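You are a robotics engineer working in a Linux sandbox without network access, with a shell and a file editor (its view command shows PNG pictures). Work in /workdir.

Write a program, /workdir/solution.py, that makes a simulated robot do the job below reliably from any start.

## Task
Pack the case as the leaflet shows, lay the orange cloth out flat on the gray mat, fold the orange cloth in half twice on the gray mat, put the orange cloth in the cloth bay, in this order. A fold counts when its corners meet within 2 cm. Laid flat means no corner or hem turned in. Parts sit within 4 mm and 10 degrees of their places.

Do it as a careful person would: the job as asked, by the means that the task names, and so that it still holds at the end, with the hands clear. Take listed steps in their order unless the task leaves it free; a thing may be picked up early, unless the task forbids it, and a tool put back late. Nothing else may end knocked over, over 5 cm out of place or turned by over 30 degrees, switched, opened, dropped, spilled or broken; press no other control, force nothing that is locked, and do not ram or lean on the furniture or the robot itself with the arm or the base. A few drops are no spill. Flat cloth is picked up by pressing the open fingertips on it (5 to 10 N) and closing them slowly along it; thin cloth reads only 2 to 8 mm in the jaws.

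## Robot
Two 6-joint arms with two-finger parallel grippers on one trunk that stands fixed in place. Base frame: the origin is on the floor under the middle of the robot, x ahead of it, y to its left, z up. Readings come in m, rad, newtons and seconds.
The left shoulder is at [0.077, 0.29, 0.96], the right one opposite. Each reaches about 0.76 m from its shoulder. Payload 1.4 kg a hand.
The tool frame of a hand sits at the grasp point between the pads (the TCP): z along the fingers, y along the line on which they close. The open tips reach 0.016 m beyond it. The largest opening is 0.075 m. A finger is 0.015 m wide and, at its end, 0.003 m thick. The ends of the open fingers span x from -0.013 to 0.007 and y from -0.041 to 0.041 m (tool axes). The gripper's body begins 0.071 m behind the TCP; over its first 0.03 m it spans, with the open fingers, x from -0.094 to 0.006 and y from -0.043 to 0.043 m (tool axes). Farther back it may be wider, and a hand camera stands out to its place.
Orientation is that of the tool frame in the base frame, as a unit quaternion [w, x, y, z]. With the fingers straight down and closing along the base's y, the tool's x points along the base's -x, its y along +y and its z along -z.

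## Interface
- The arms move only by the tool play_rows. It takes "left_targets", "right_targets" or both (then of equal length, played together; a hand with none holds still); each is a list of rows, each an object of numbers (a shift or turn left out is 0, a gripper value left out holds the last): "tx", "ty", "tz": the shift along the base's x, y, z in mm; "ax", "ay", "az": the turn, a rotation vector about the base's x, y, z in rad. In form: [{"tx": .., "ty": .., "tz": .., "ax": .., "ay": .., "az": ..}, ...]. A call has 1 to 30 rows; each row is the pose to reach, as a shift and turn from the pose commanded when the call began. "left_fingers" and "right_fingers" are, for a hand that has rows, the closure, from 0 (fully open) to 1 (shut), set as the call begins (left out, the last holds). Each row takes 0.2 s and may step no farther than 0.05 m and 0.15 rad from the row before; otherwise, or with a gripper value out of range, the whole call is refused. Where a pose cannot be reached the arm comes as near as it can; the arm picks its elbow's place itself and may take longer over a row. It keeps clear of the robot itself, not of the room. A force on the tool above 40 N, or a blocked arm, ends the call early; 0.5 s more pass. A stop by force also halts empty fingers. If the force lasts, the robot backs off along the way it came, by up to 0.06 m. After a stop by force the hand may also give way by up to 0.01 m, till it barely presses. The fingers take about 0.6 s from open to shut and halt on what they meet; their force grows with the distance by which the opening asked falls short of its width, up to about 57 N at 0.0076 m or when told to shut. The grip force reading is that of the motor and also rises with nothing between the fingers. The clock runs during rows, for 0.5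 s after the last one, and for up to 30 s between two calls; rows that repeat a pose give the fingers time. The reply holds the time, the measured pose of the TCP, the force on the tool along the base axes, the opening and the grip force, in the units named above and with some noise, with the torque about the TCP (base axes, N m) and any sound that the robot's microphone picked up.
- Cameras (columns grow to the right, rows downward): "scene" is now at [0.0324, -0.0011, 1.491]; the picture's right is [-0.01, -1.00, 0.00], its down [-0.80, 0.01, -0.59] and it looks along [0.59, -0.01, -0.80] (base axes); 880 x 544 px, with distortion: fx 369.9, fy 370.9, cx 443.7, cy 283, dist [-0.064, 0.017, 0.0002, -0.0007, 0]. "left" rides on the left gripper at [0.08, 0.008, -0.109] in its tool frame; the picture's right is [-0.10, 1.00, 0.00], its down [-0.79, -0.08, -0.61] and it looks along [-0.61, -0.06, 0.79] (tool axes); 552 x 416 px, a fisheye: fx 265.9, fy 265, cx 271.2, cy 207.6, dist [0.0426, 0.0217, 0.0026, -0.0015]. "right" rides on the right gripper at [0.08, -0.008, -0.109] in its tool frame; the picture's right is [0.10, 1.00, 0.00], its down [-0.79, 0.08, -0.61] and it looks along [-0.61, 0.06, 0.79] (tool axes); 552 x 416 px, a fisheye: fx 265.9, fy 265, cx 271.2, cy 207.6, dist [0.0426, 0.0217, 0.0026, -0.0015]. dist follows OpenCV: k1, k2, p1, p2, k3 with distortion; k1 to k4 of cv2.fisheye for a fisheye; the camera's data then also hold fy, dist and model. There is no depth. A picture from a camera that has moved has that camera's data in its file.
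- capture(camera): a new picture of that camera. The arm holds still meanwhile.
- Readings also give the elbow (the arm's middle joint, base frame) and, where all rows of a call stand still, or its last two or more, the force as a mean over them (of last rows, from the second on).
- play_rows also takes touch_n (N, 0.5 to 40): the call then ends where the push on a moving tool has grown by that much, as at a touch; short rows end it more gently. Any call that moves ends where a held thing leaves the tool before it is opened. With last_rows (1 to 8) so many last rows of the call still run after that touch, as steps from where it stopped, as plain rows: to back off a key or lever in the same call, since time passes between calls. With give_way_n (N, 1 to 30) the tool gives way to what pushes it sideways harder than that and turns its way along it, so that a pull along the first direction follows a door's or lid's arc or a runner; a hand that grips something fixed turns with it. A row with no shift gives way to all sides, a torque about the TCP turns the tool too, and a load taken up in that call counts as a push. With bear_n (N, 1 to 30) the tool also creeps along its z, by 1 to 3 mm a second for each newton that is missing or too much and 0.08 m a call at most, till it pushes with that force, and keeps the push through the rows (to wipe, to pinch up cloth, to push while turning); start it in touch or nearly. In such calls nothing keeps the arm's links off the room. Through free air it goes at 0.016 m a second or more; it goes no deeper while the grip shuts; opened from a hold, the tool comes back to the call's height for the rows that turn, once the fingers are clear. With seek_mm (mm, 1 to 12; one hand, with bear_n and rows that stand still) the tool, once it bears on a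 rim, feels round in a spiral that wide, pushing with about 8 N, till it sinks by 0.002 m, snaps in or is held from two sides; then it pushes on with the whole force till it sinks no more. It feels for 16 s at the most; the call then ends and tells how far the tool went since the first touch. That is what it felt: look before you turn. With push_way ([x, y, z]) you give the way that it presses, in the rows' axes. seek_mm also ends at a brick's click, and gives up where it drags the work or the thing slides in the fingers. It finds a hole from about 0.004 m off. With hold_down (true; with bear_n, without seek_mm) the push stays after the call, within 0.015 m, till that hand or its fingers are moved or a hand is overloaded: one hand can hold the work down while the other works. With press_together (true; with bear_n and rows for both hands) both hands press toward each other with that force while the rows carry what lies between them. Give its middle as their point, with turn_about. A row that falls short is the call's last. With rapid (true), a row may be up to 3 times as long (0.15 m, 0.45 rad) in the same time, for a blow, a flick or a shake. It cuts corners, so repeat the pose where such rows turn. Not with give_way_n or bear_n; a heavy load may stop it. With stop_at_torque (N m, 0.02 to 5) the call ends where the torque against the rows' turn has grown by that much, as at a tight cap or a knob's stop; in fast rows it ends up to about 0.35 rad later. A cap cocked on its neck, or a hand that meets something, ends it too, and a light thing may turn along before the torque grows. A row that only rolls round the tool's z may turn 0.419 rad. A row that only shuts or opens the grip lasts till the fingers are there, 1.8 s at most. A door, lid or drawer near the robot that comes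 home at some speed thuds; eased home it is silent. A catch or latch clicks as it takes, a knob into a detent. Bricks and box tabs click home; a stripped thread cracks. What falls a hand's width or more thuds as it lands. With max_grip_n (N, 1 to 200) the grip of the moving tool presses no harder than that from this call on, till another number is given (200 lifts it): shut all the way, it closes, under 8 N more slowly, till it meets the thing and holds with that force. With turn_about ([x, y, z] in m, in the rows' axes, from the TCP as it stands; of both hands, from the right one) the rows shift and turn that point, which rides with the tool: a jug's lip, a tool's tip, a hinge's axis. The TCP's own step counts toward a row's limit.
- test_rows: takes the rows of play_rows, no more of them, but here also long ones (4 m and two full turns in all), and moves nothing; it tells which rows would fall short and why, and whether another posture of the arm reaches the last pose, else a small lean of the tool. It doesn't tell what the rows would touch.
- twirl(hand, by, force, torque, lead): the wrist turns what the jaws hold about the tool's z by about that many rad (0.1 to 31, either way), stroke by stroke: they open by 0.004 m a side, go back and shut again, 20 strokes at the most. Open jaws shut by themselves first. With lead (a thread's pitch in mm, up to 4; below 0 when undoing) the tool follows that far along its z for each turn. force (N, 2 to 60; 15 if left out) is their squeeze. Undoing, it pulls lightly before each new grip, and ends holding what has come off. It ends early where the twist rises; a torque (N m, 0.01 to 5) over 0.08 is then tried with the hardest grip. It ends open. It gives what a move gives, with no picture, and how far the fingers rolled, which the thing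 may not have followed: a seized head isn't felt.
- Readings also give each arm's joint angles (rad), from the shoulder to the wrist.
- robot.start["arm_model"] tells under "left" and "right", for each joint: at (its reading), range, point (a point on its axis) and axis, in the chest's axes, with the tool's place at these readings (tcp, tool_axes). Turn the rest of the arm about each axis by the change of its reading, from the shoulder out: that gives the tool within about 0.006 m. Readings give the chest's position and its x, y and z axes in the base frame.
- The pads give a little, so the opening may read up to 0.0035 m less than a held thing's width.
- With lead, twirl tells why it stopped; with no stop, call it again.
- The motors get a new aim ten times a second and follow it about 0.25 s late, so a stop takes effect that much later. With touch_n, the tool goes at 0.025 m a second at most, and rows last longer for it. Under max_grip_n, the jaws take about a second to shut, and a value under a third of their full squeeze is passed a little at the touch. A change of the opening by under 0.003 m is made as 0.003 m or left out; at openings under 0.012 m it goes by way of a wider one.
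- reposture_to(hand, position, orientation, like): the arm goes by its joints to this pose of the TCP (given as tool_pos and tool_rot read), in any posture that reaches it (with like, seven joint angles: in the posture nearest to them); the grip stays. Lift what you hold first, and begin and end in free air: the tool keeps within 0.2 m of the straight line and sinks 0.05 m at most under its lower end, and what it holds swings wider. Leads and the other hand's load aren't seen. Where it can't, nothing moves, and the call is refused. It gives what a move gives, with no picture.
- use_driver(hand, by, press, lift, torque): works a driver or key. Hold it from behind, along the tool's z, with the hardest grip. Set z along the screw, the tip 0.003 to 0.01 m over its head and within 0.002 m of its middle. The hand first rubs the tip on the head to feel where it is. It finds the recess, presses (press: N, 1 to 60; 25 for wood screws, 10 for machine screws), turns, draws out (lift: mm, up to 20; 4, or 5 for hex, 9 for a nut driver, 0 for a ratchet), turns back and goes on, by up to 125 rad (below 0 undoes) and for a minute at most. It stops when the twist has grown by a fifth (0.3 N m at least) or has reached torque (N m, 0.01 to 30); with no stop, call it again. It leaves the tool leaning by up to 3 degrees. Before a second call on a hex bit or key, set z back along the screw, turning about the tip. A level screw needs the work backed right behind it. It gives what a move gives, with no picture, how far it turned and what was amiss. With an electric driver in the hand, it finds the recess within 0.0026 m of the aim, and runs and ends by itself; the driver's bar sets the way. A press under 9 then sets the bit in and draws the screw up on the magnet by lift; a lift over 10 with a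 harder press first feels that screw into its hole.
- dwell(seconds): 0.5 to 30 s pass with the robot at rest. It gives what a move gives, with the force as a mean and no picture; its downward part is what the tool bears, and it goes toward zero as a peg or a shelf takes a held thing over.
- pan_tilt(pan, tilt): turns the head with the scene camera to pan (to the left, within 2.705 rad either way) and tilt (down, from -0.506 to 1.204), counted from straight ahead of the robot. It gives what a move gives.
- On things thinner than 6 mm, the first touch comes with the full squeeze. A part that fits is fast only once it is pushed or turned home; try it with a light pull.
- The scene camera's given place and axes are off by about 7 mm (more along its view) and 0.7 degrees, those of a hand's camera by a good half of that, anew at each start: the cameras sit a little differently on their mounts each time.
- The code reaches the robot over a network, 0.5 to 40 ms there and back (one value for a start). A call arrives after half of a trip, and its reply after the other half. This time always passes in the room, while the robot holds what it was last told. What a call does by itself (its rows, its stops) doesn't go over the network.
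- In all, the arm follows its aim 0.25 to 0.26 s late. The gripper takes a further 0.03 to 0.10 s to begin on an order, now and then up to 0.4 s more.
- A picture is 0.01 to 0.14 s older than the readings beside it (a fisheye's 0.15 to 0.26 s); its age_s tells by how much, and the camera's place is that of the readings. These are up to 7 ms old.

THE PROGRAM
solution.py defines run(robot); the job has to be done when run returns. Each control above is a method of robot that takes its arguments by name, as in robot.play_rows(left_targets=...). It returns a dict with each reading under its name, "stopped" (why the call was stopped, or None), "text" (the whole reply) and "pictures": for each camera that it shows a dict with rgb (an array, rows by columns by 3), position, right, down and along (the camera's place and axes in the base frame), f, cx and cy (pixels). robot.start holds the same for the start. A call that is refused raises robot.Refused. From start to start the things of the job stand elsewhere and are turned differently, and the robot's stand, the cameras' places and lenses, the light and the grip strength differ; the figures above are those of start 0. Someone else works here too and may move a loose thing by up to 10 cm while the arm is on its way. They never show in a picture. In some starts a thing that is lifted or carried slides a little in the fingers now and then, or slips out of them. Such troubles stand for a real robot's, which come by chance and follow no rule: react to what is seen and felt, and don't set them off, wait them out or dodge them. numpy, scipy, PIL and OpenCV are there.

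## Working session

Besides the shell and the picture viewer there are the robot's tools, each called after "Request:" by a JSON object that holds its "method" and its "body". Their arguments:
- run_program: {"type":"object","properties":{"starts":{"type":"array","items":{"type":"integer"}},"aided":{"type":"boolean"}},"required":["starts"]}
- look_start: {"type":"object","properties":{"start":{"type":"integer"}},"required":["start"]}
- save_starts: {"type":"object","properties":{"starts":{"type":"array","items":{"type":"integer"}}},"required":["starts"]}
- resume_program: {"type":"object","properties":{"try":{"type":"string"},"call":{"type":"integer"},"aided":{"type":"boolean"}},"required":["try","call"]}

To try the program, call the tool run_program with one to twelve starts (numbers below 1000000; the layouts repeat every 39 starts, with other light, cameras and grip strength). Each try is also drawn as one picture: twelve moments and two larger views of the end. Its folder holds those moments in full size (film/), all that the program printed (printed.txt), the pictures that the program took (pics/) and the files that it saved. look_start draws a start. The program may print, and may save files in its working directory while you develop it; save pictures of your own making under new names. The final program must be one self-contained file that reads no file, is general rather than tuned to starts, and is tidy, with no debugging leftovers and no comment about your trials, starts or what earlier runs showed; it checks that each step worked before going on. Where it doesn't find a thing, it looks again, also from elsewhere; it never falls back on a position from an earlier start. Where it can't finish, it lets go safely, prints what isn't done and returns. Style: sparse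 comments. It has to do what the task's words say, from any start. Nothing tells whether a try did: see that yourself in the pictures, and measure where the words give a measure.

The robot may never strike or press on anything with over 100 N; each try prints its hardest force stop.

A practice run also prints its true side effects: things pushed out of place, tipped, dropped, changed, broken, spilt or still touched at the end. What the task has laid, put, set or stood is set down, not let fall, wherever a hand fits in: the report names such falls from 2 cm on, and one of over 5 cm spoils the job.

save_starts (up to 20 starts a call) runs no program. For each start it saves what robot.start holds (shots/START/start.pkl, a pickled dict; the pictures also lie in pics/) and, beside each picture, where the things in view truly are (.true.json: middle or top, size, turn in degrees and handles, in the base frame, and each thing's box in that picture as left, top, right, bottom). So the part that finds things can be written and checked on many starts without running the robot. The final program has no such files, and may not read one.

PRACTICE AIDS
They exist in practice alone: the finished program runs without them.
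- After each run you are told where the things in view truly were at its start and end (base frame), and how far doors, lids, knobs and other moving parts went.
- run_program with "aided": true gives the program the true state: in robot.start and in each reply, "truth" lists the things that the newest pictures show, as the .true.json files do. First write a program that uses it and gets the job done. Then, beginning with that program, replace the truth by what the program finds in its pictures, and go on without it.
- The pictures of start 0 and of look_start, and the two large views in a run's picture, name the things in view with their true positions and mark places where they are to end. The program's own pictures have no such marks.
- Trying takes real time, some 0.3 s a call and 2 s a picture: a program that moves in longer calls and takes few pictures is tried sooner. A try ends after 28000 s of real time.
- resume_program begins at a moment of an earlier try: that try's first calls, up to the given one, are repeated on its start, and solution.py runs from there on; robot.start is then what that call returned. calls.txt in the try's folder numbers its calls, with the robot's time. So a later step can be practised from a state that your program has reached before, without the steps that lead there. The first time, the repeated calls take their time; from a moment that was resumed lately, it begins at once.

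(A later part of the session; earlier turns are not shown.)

View /workdir/v/a.png

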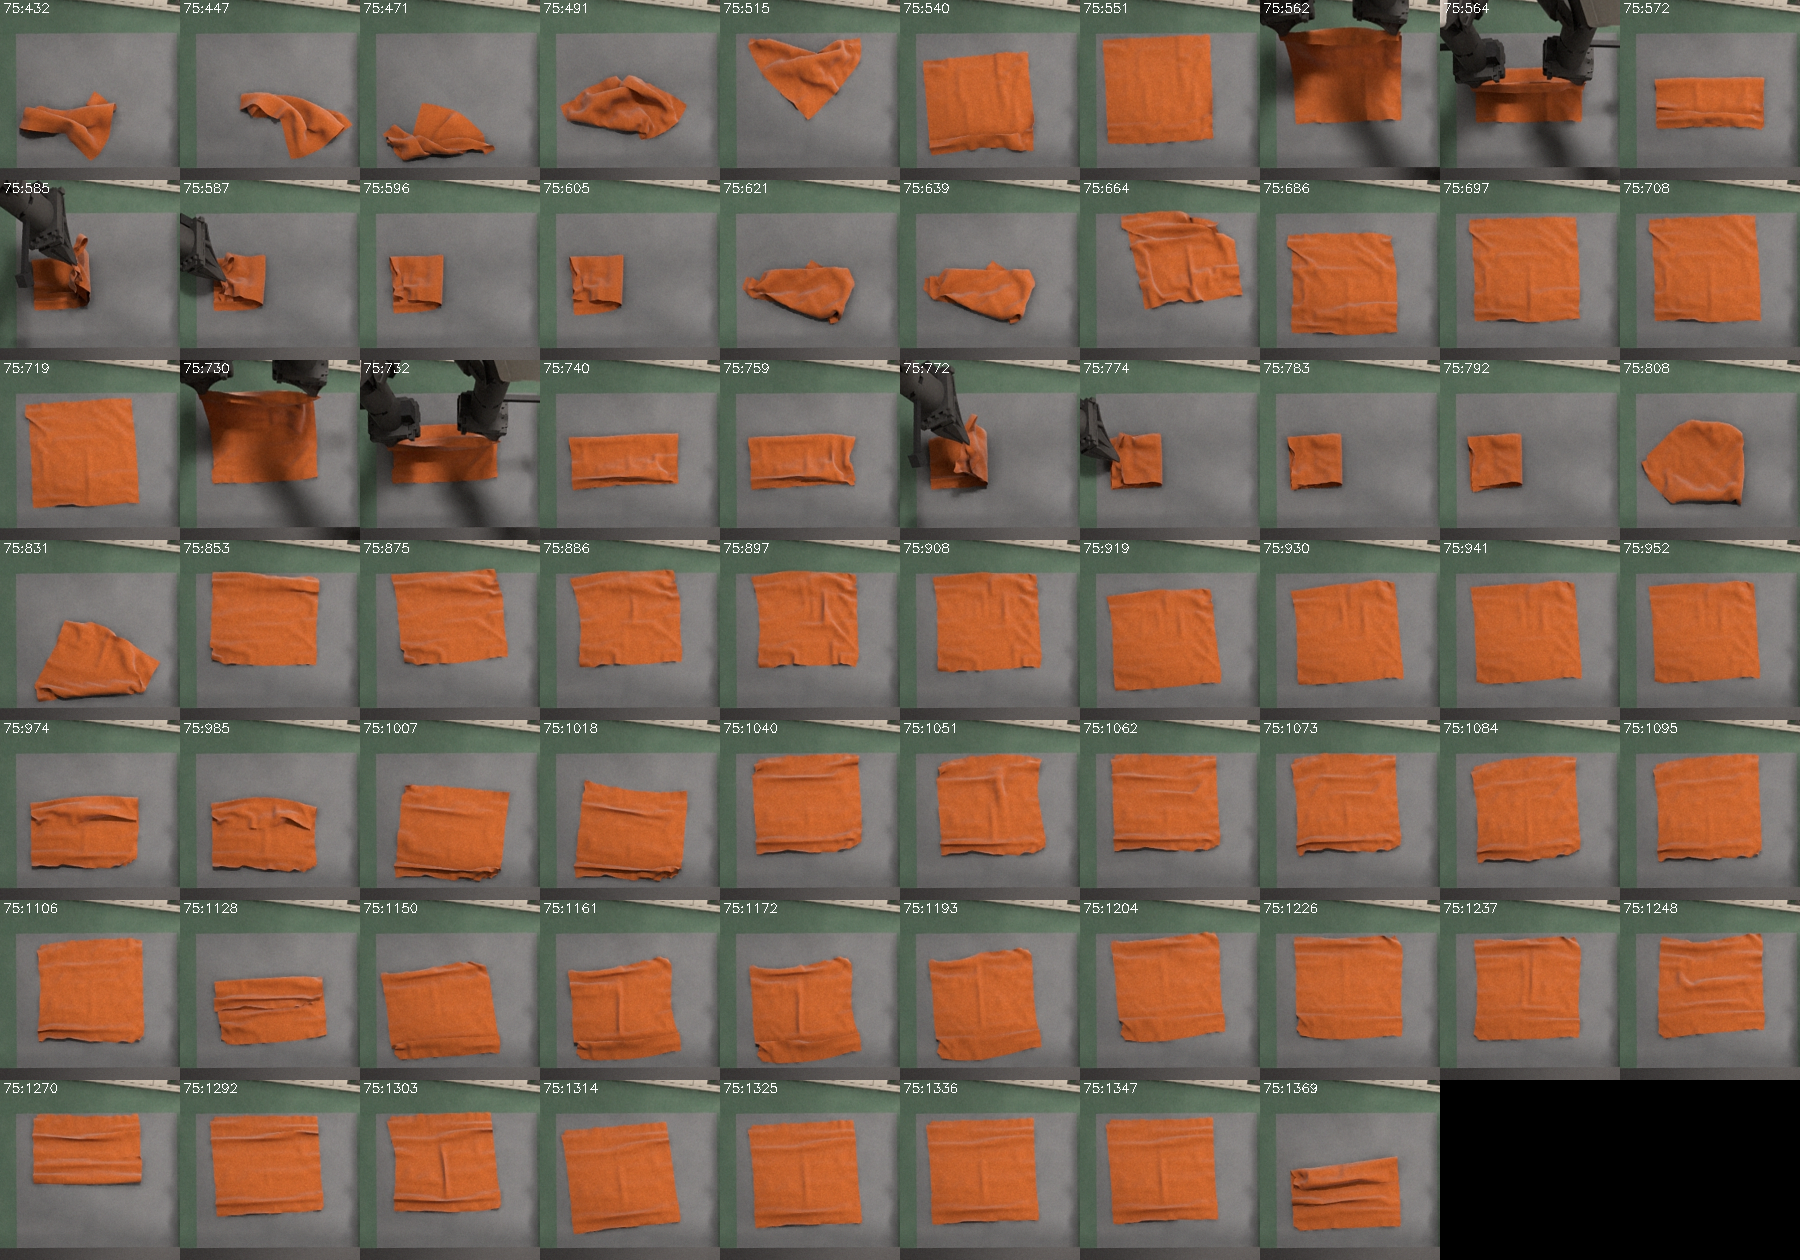

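View /workdir/v/b.png

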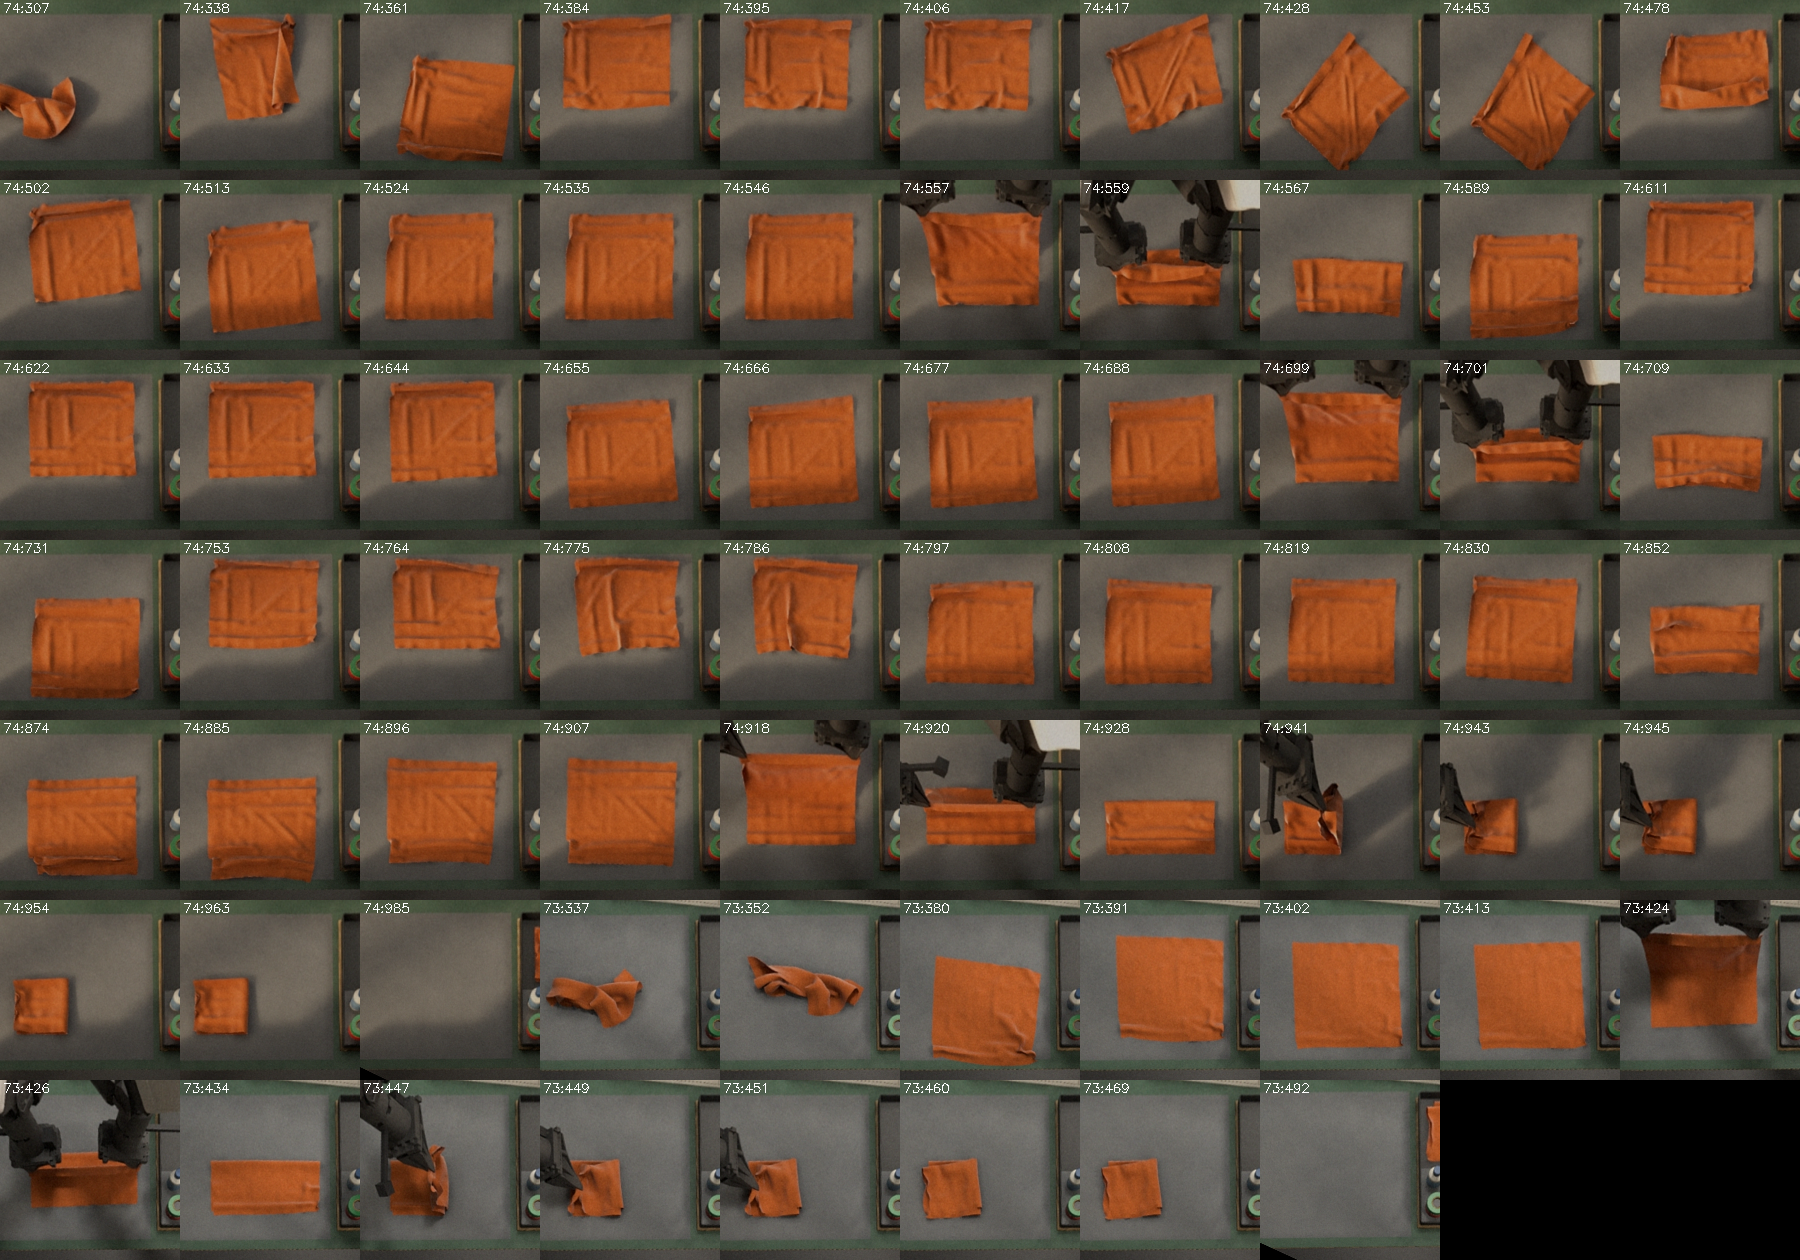

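```bash
cd /workdir && python3 - <<'E'
import glob,os
for s in range(64,76):
    ns=sorted(int(os.path.basename(f).split('_')[0]) for f in glob.glob('runs/055_start%d/pics/*_scene.png'%s))
    print(s,ns[-12:])
E
python3 tsheet.py v/a.png 6 300 0.15 055_start69:481,502,515,517,526,535 055_start75:551,572,585,587,596,605  055_start75:719,759,772,774,783,792 055_start73:413,434,447,451,460,469 055_start74:907,928,941,945,954,963
```

```text
64 [320, 331, 342, 353, 355, 363, 376, 378, 380, 389, 398, 421]
65 [405, 416, 427, 429, 437, 450, 452, 454, 456, 465, 474, 497]
66 [323, 334, 345, 347, 355, 368, 370, 372, 374, 383, 392, 415]
67 [466, 468, 476, 489, 491, 493, 502, 511, 527, 543, 559, 582]
68 [327, 338, 349, 360, 362, 370, 383, 385, 387, 396, 405, 428]
69 [1057, 1068, 1079, 1102, 1113, 1124, 1135, 1146, 1157, 1168, 1190, 1212]
70 [830, 841, 852, 863, 865, 873, 886, 888, 890, 899, 908, 930]
71 [953, 964, 975, 986, 988, 996, 1009, 1011, 1013, 1022, 1031, 1053]
72 [0, 5, 172, 203, 233, 260, 287, 316, 345, 373, 399, 427]
73 [391, 402, 413, 424, 426, 434, 447, 449, 451, 460, 469, 492]
74 [885, 896, 907, 918, 920, 928, 941, 943, 945, 954, 963, 985]
75 [1204, 1226, 1237, 1248, 1270, 1292, 1303, 1314, 1325, 1336, 1347, 1369]
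```

View /workdir/v/a.png

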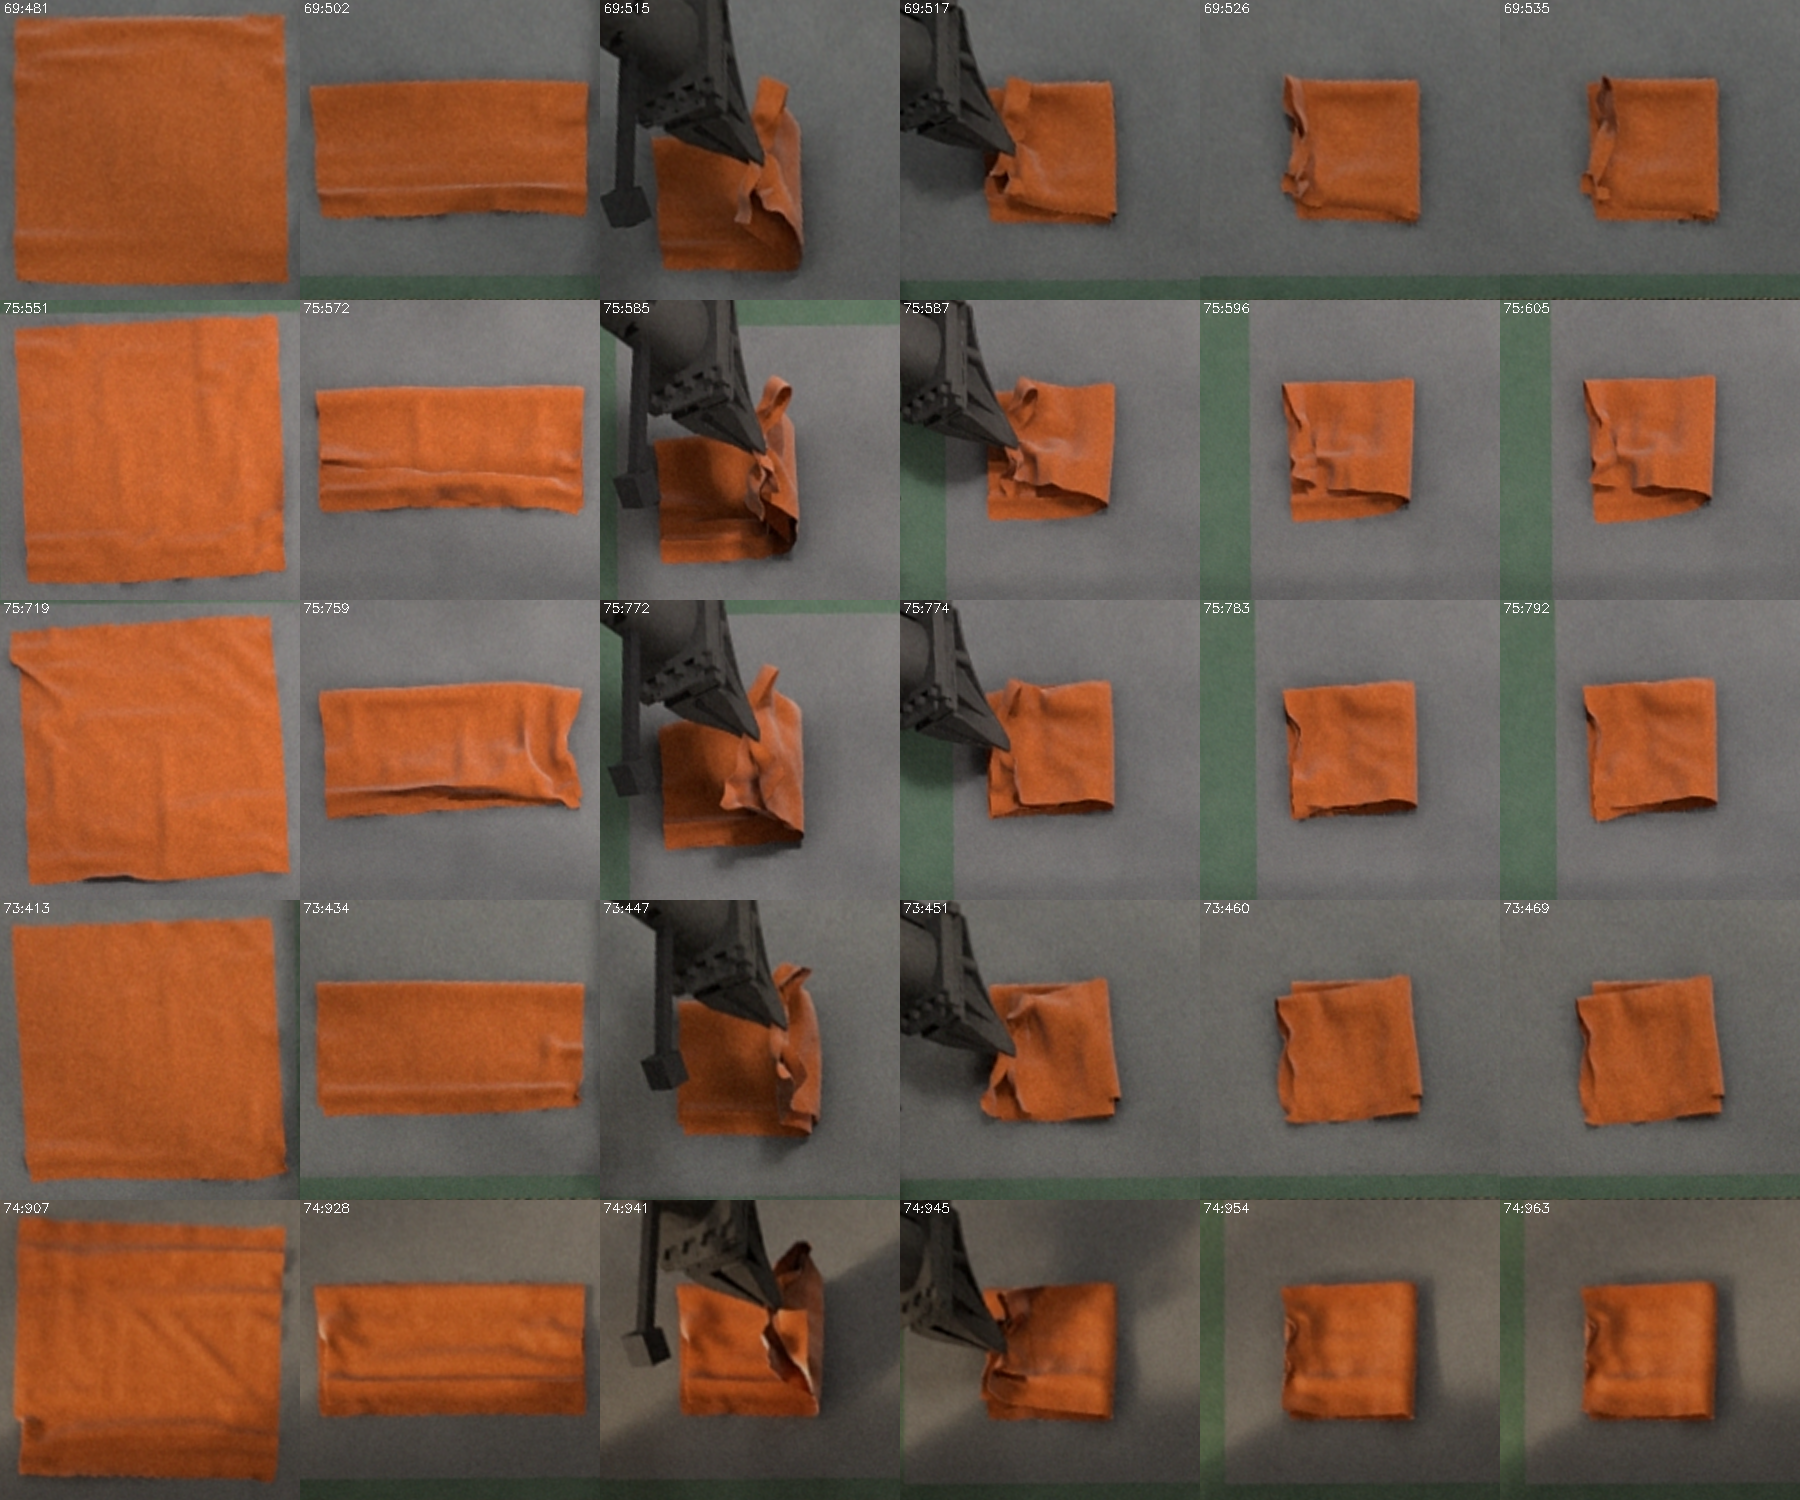

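```bash
cd /workdir && python3 tsheet.py v/a.png 6 260 0.15 055_start64:342,363,376,380,389,398 055_start65:416,437,450,456,465,474 055_start66:334,355,368,374,383,392 055_start67:476,489,493,511,543,559 055_start68:349,370,383,387,396,405 055_start70:852,873,886,890,899,908 055_start71:975,996,1009,1013,1022,1031;  python3 tsheet.py v/b.png 12 150 0.22 055_start70:250-860 055_start71:400-980 055_start67:300-470
```

```text
(no output)
```

View /workdir/v/a.png

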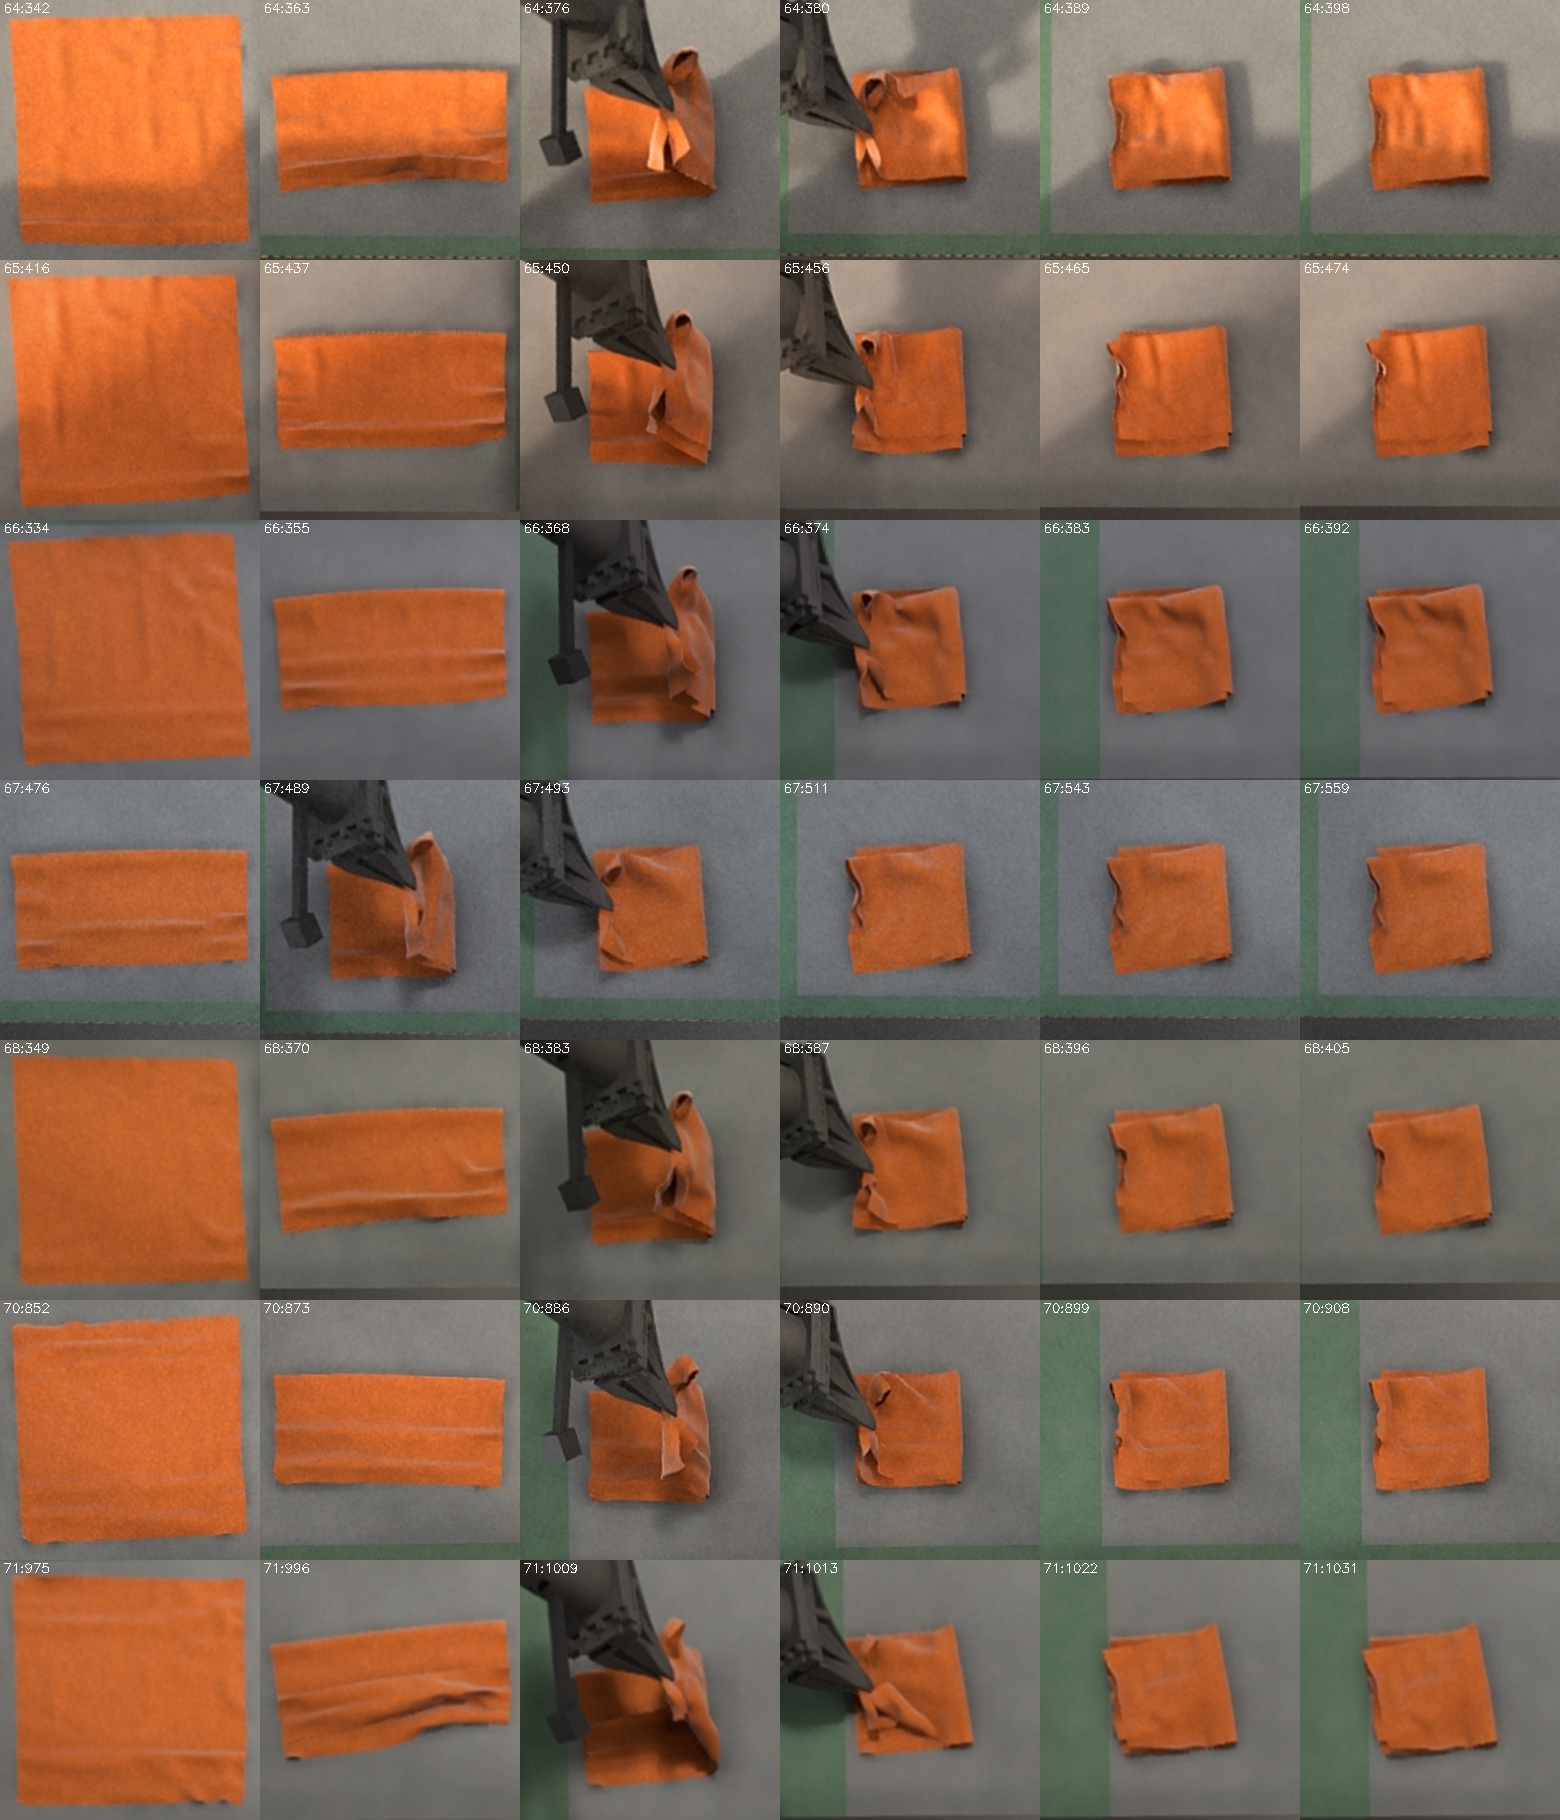

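View /workdir/v/b.png

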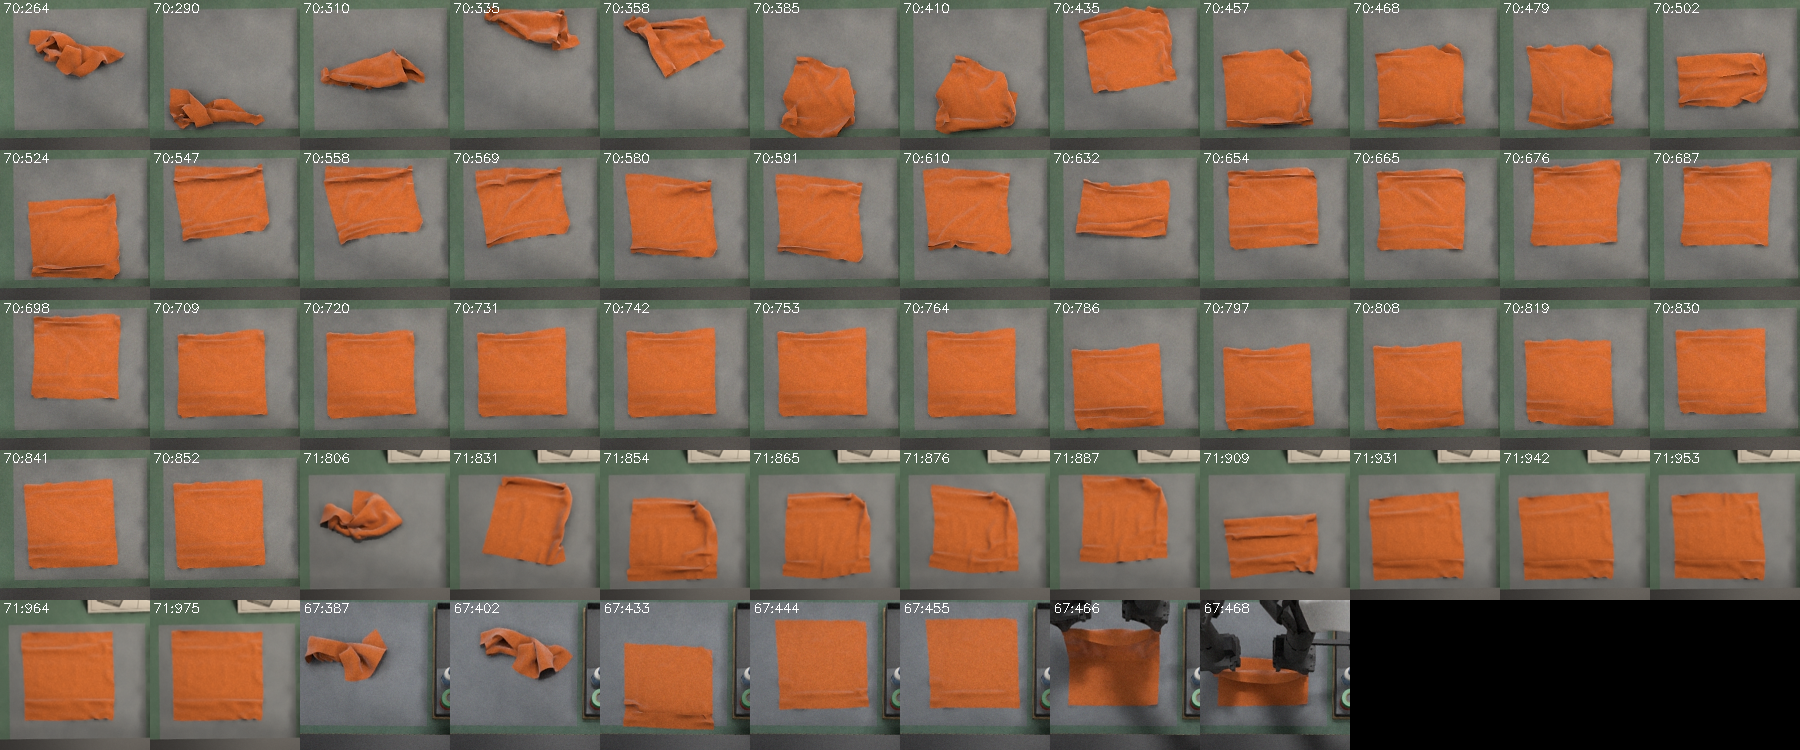

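```bash
cd /workdir; ls | tr '\n' ' '; echo; ls runs | sed 's/_start.*//' | uniq -c | awk '{printf "%s:%s ",$2,$1}'; echo; prev=""; for r in $(ls runs | sed 's/_start.*//' | uniq); do f=$(ls -d runs/${r}_* | head -1)/solution.py; cur=$(grep -A1 -E "^DOUBLING" $f | tr -d '\n ' | cut -c1-210; grep -E "self.across\(quad, 0.0[0-9]*, 0.0" $f | head -1 | sed 's/.*across//'; grep -E "^SIDE, FROM|^PAIR_BITE" $f | sed 's/.*=//' | tr -d '\n'); if [ "$cur" != "$prev" ]; then echo "$r $cur" | tr '\n' ' '; echo; fi; prev="$cur"; done
```

```text
NOTES.md __pycache__ caps.py dev.py devtail.py e_tmp.py ed.py f1.py f1b.py f2.sh fl.sh ft.py ft.sh isheet.py last.sh mk.sh mkfinal.py ol.py osheet.py pics py.sh rel.py rsheet.py runs seq.py sheet.py shots sol_055.py solution.py src src_054 src_055 st.py st2.py start0 sv.sh tr.py truth.py tsheet.py v 
003:1 004:3 005:1 006:1 007:1 008:12 009:4 010:3 011:4 012:4 013:1 014:4 015:4 016:4 017:4 018:1 019:1 020:1 021:1 022:1 023:1 024:1 025:1 026:1 027:1 028:1 029:1 030:4 031:8 032:8 033:4 034:4 035:4 036:4 037:4 038:4 039:4 040:1 041:1 042:1 043:8 044:12 045:12 046:1 047:1 048:1 049:12 050:12 051:12 052:12 053:12 054:12 055:12 
017  0.26, 0.019, 0.011 
019  0.265, 0.019, 0.011 
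030  0.265, 0.023, 0.012, 0.0006 
033  0.265, 0.023, 0.012, 0.0006, 0.9 
035 DOUBLING=np.array([(-0.02,0,0.22),(0.04,0,0.188),(0.1,0,0.158),(0.145,0,0.126),(0.14,0,0.098),(0.115,0,0.076),(0.075,0,0.046),(0.042,0,0.018),(0.038,0,0.002)])  0.265, 0.023, 0.012, 0.0006, 0.9 
036 DOUBLING=np.array([(-0.02,0,0.22),(0.04,0,0.188),(0.1,0,0.158),(0.145,0,0.126),(0.14,0,0.098),(0.112,0,0.076),(0.066,0,0.046),(0.026,0,0.018),(0.021,0,0.002)])  0.265, 0.023, 0.012, 0.0006, 0.9 
038 DOUBLING=np.array([(-0.02,0,0.22),(0.04,0,0.188),(0.095,0,0.155),(0.133,0,0.12),(0.12,0,0.103),(0.086,0,0.093),(0.053,0,0.072),(0.032,0,0.04),(0.026,0,0.002)])  0.265, 0.023, 0.012, 0.0006, 0.9, 2.0 
039 DOUBLING=np.array([(-0.02,0,0.22),(0.04,0,0.188),(0.1,0,0.158),(0.144,0,0.125),(0.137,0,0.099),(0.107,0,0.079),(0.062,0,0.052),(0.025,0,0.021),(0.019,0,0.002)])  0.265, 0.023, 0.012, 0.0006, 0.9, 2.0, 7.0 
044 DOUBLING=np.array([(-0.02,0,0.22),(0.04,0,0.188),(0.1,0,0.158),(0.144,0,0.125),(0.137,0,0.099),(0.107,0,0.079),(0.062,0,0.052),(0.022,0,0.021),(0.016,0,0.002)]) (quad, 0.061, 0.063)  0.265, 0.023, 0.012, 0.0006, 0.9, 2.0, 7.0 
046 DOUBLING=np.array([(-0.02,0,0.22),(0.04,0,0.188),(0.1,0,0.158),(0.144,0,0.125),(0.137,0,0.099),(0.107,0,0.079),(0.062,0,0.052),(0.022,0,0.021),(0.016,0,0.002)]) (quad, 0.066, 0.05)  0.265, 0.023, 0.012, 0.0006, 0.9, 2.0, 7.0 
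049 DOUBLING=np.array([(-0.02,0,0.22),(0.04,0,0.188),(0.1,0,0.158),(0.144,0,0.125),(0.137,0,0.099),(0.107,0,0.079),(0.062,0,0.052),(0.019,0,0.021),(0.012,0,0.002)]) (quad, 0.061, 0.063)  0.265, 0.023, 0.012, 0.0006, 0.9, 2.0, 7.0 
050 DOUBLING=np.array([(-0.02,0,0.22),(0.04,0,0.188),(0.1,0,0.158),(0.144,0,0.125),(0.137,0,0.099),(0.107,0,0.079),(0.066,0,0.052),(0.023,0,0.021),(0.016,0,0.002)]) (quad, 0.061, 0.061)  0.265, 0.023, 0.012, 0.0006, 0.9, 2.0, 7.0 
052 DOUBLING=np.array([(-0.02,0,0.22),(0.04,0,0.188),(0.1,0,0.158),(0.144,0,0.125),(0.137,0,0.099),(0.107,0,0.079),(0.066,0,0.052),(0.023,0,0.021),(0.016,0,0.002)]) (quad, 0.061, 0.061)  0.265, 0.023, 0.012 
053 DOUBLING=np.array([(-0.02,0,0.22),(0.04,0,0.188),(0.1,0,0.158),(0.144,0,0.125),(0.137,0,0.099),(0.107,0,0.079),(0.066,0,0.052),(0.023,0,0.021),(0.016,0,0.002)]) (quad, 0.061, 0.061)  0.265, 0.023, 0.012 0.026, 0.025, 0.007, 0.7, 0.125 
054 DOUBLING=np.array([(-0.02,0,0.22),(0.04,0,0.188),(0.1,0,0.158),(0.144,0,0.125),(0.137,0,0.099),(0.107,0,0.079),(0.066,0,0.052),(0.023,0,0.021),(0.016,0,0.002)]) (quad, 0.061, 0.061)  0.265, 0.023, 0.012 0.036, 0.025, 0.007, 0.7, 0.125 
055 DOUBLING=np.array([(-0.02,0,0.22),(0.04,0,0.188),(0.1,0,0.158),(0.144,0,0.125),(0.137,0,0.099),(0.107,0,0.079),(0.066,0,0.052),(0.017,0,0.02),(0.013,0,0.002)]) (quad, 0.061, 0.061)  0.265, 0.023, 0.012 0.036, 0.025, 0.007, 0.7, 0.125 
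```

```bash
cd /workdir; for r in 052 053 054; do echo $r; for d in runs/${r}_*; do echo -n "$(tail -1 $d/log.txt | sed 's/.* \([0-9]*s\)\] wall \([0-9]*\).*/\1\/\2/') "; done; echo; done; ls -l --time-style=+%H:%M runs/055_*/film.png | awk '{print $6,$7}'
```

```text
052
580s/1417 318s/872 319s/805 314s/786 349s/852 600s/1497 449s/1155 344s/862 611s/1552 466s/1196 535s/1267 370s/899 
053
615s/1557 645s/1847 504s/1471 282s/876 633s/1841 314s/890 601s/1555 614s/1730 316s/1024 653s/1788 293s/877 461s/1368 
054
711s/2080 741s/2092 669s/1861 784s/2304 624s/1966 962s/2692 900s/2871 1010s/3075 1106s/3165 728s/2144 682s/1974 1114s/3384 
00:00 runs/055_start64/film.png
00:00 runs/055_start65/film.png
00:00 runs/055_start66/film.png
00:00 runs/055_start67/film.png
00:00 runs/055_start68/film.png
00:00 runs/055_start69/film.png
00:00 runs/055_start70/film.png
00:00 runs/055_start71/film.png
00:00 runs/055_start72/film.png
00:00 runs/055_start73/film.png
00:00 runs/055_start74/film.png
00:00 runs/055_start75/film.png
```

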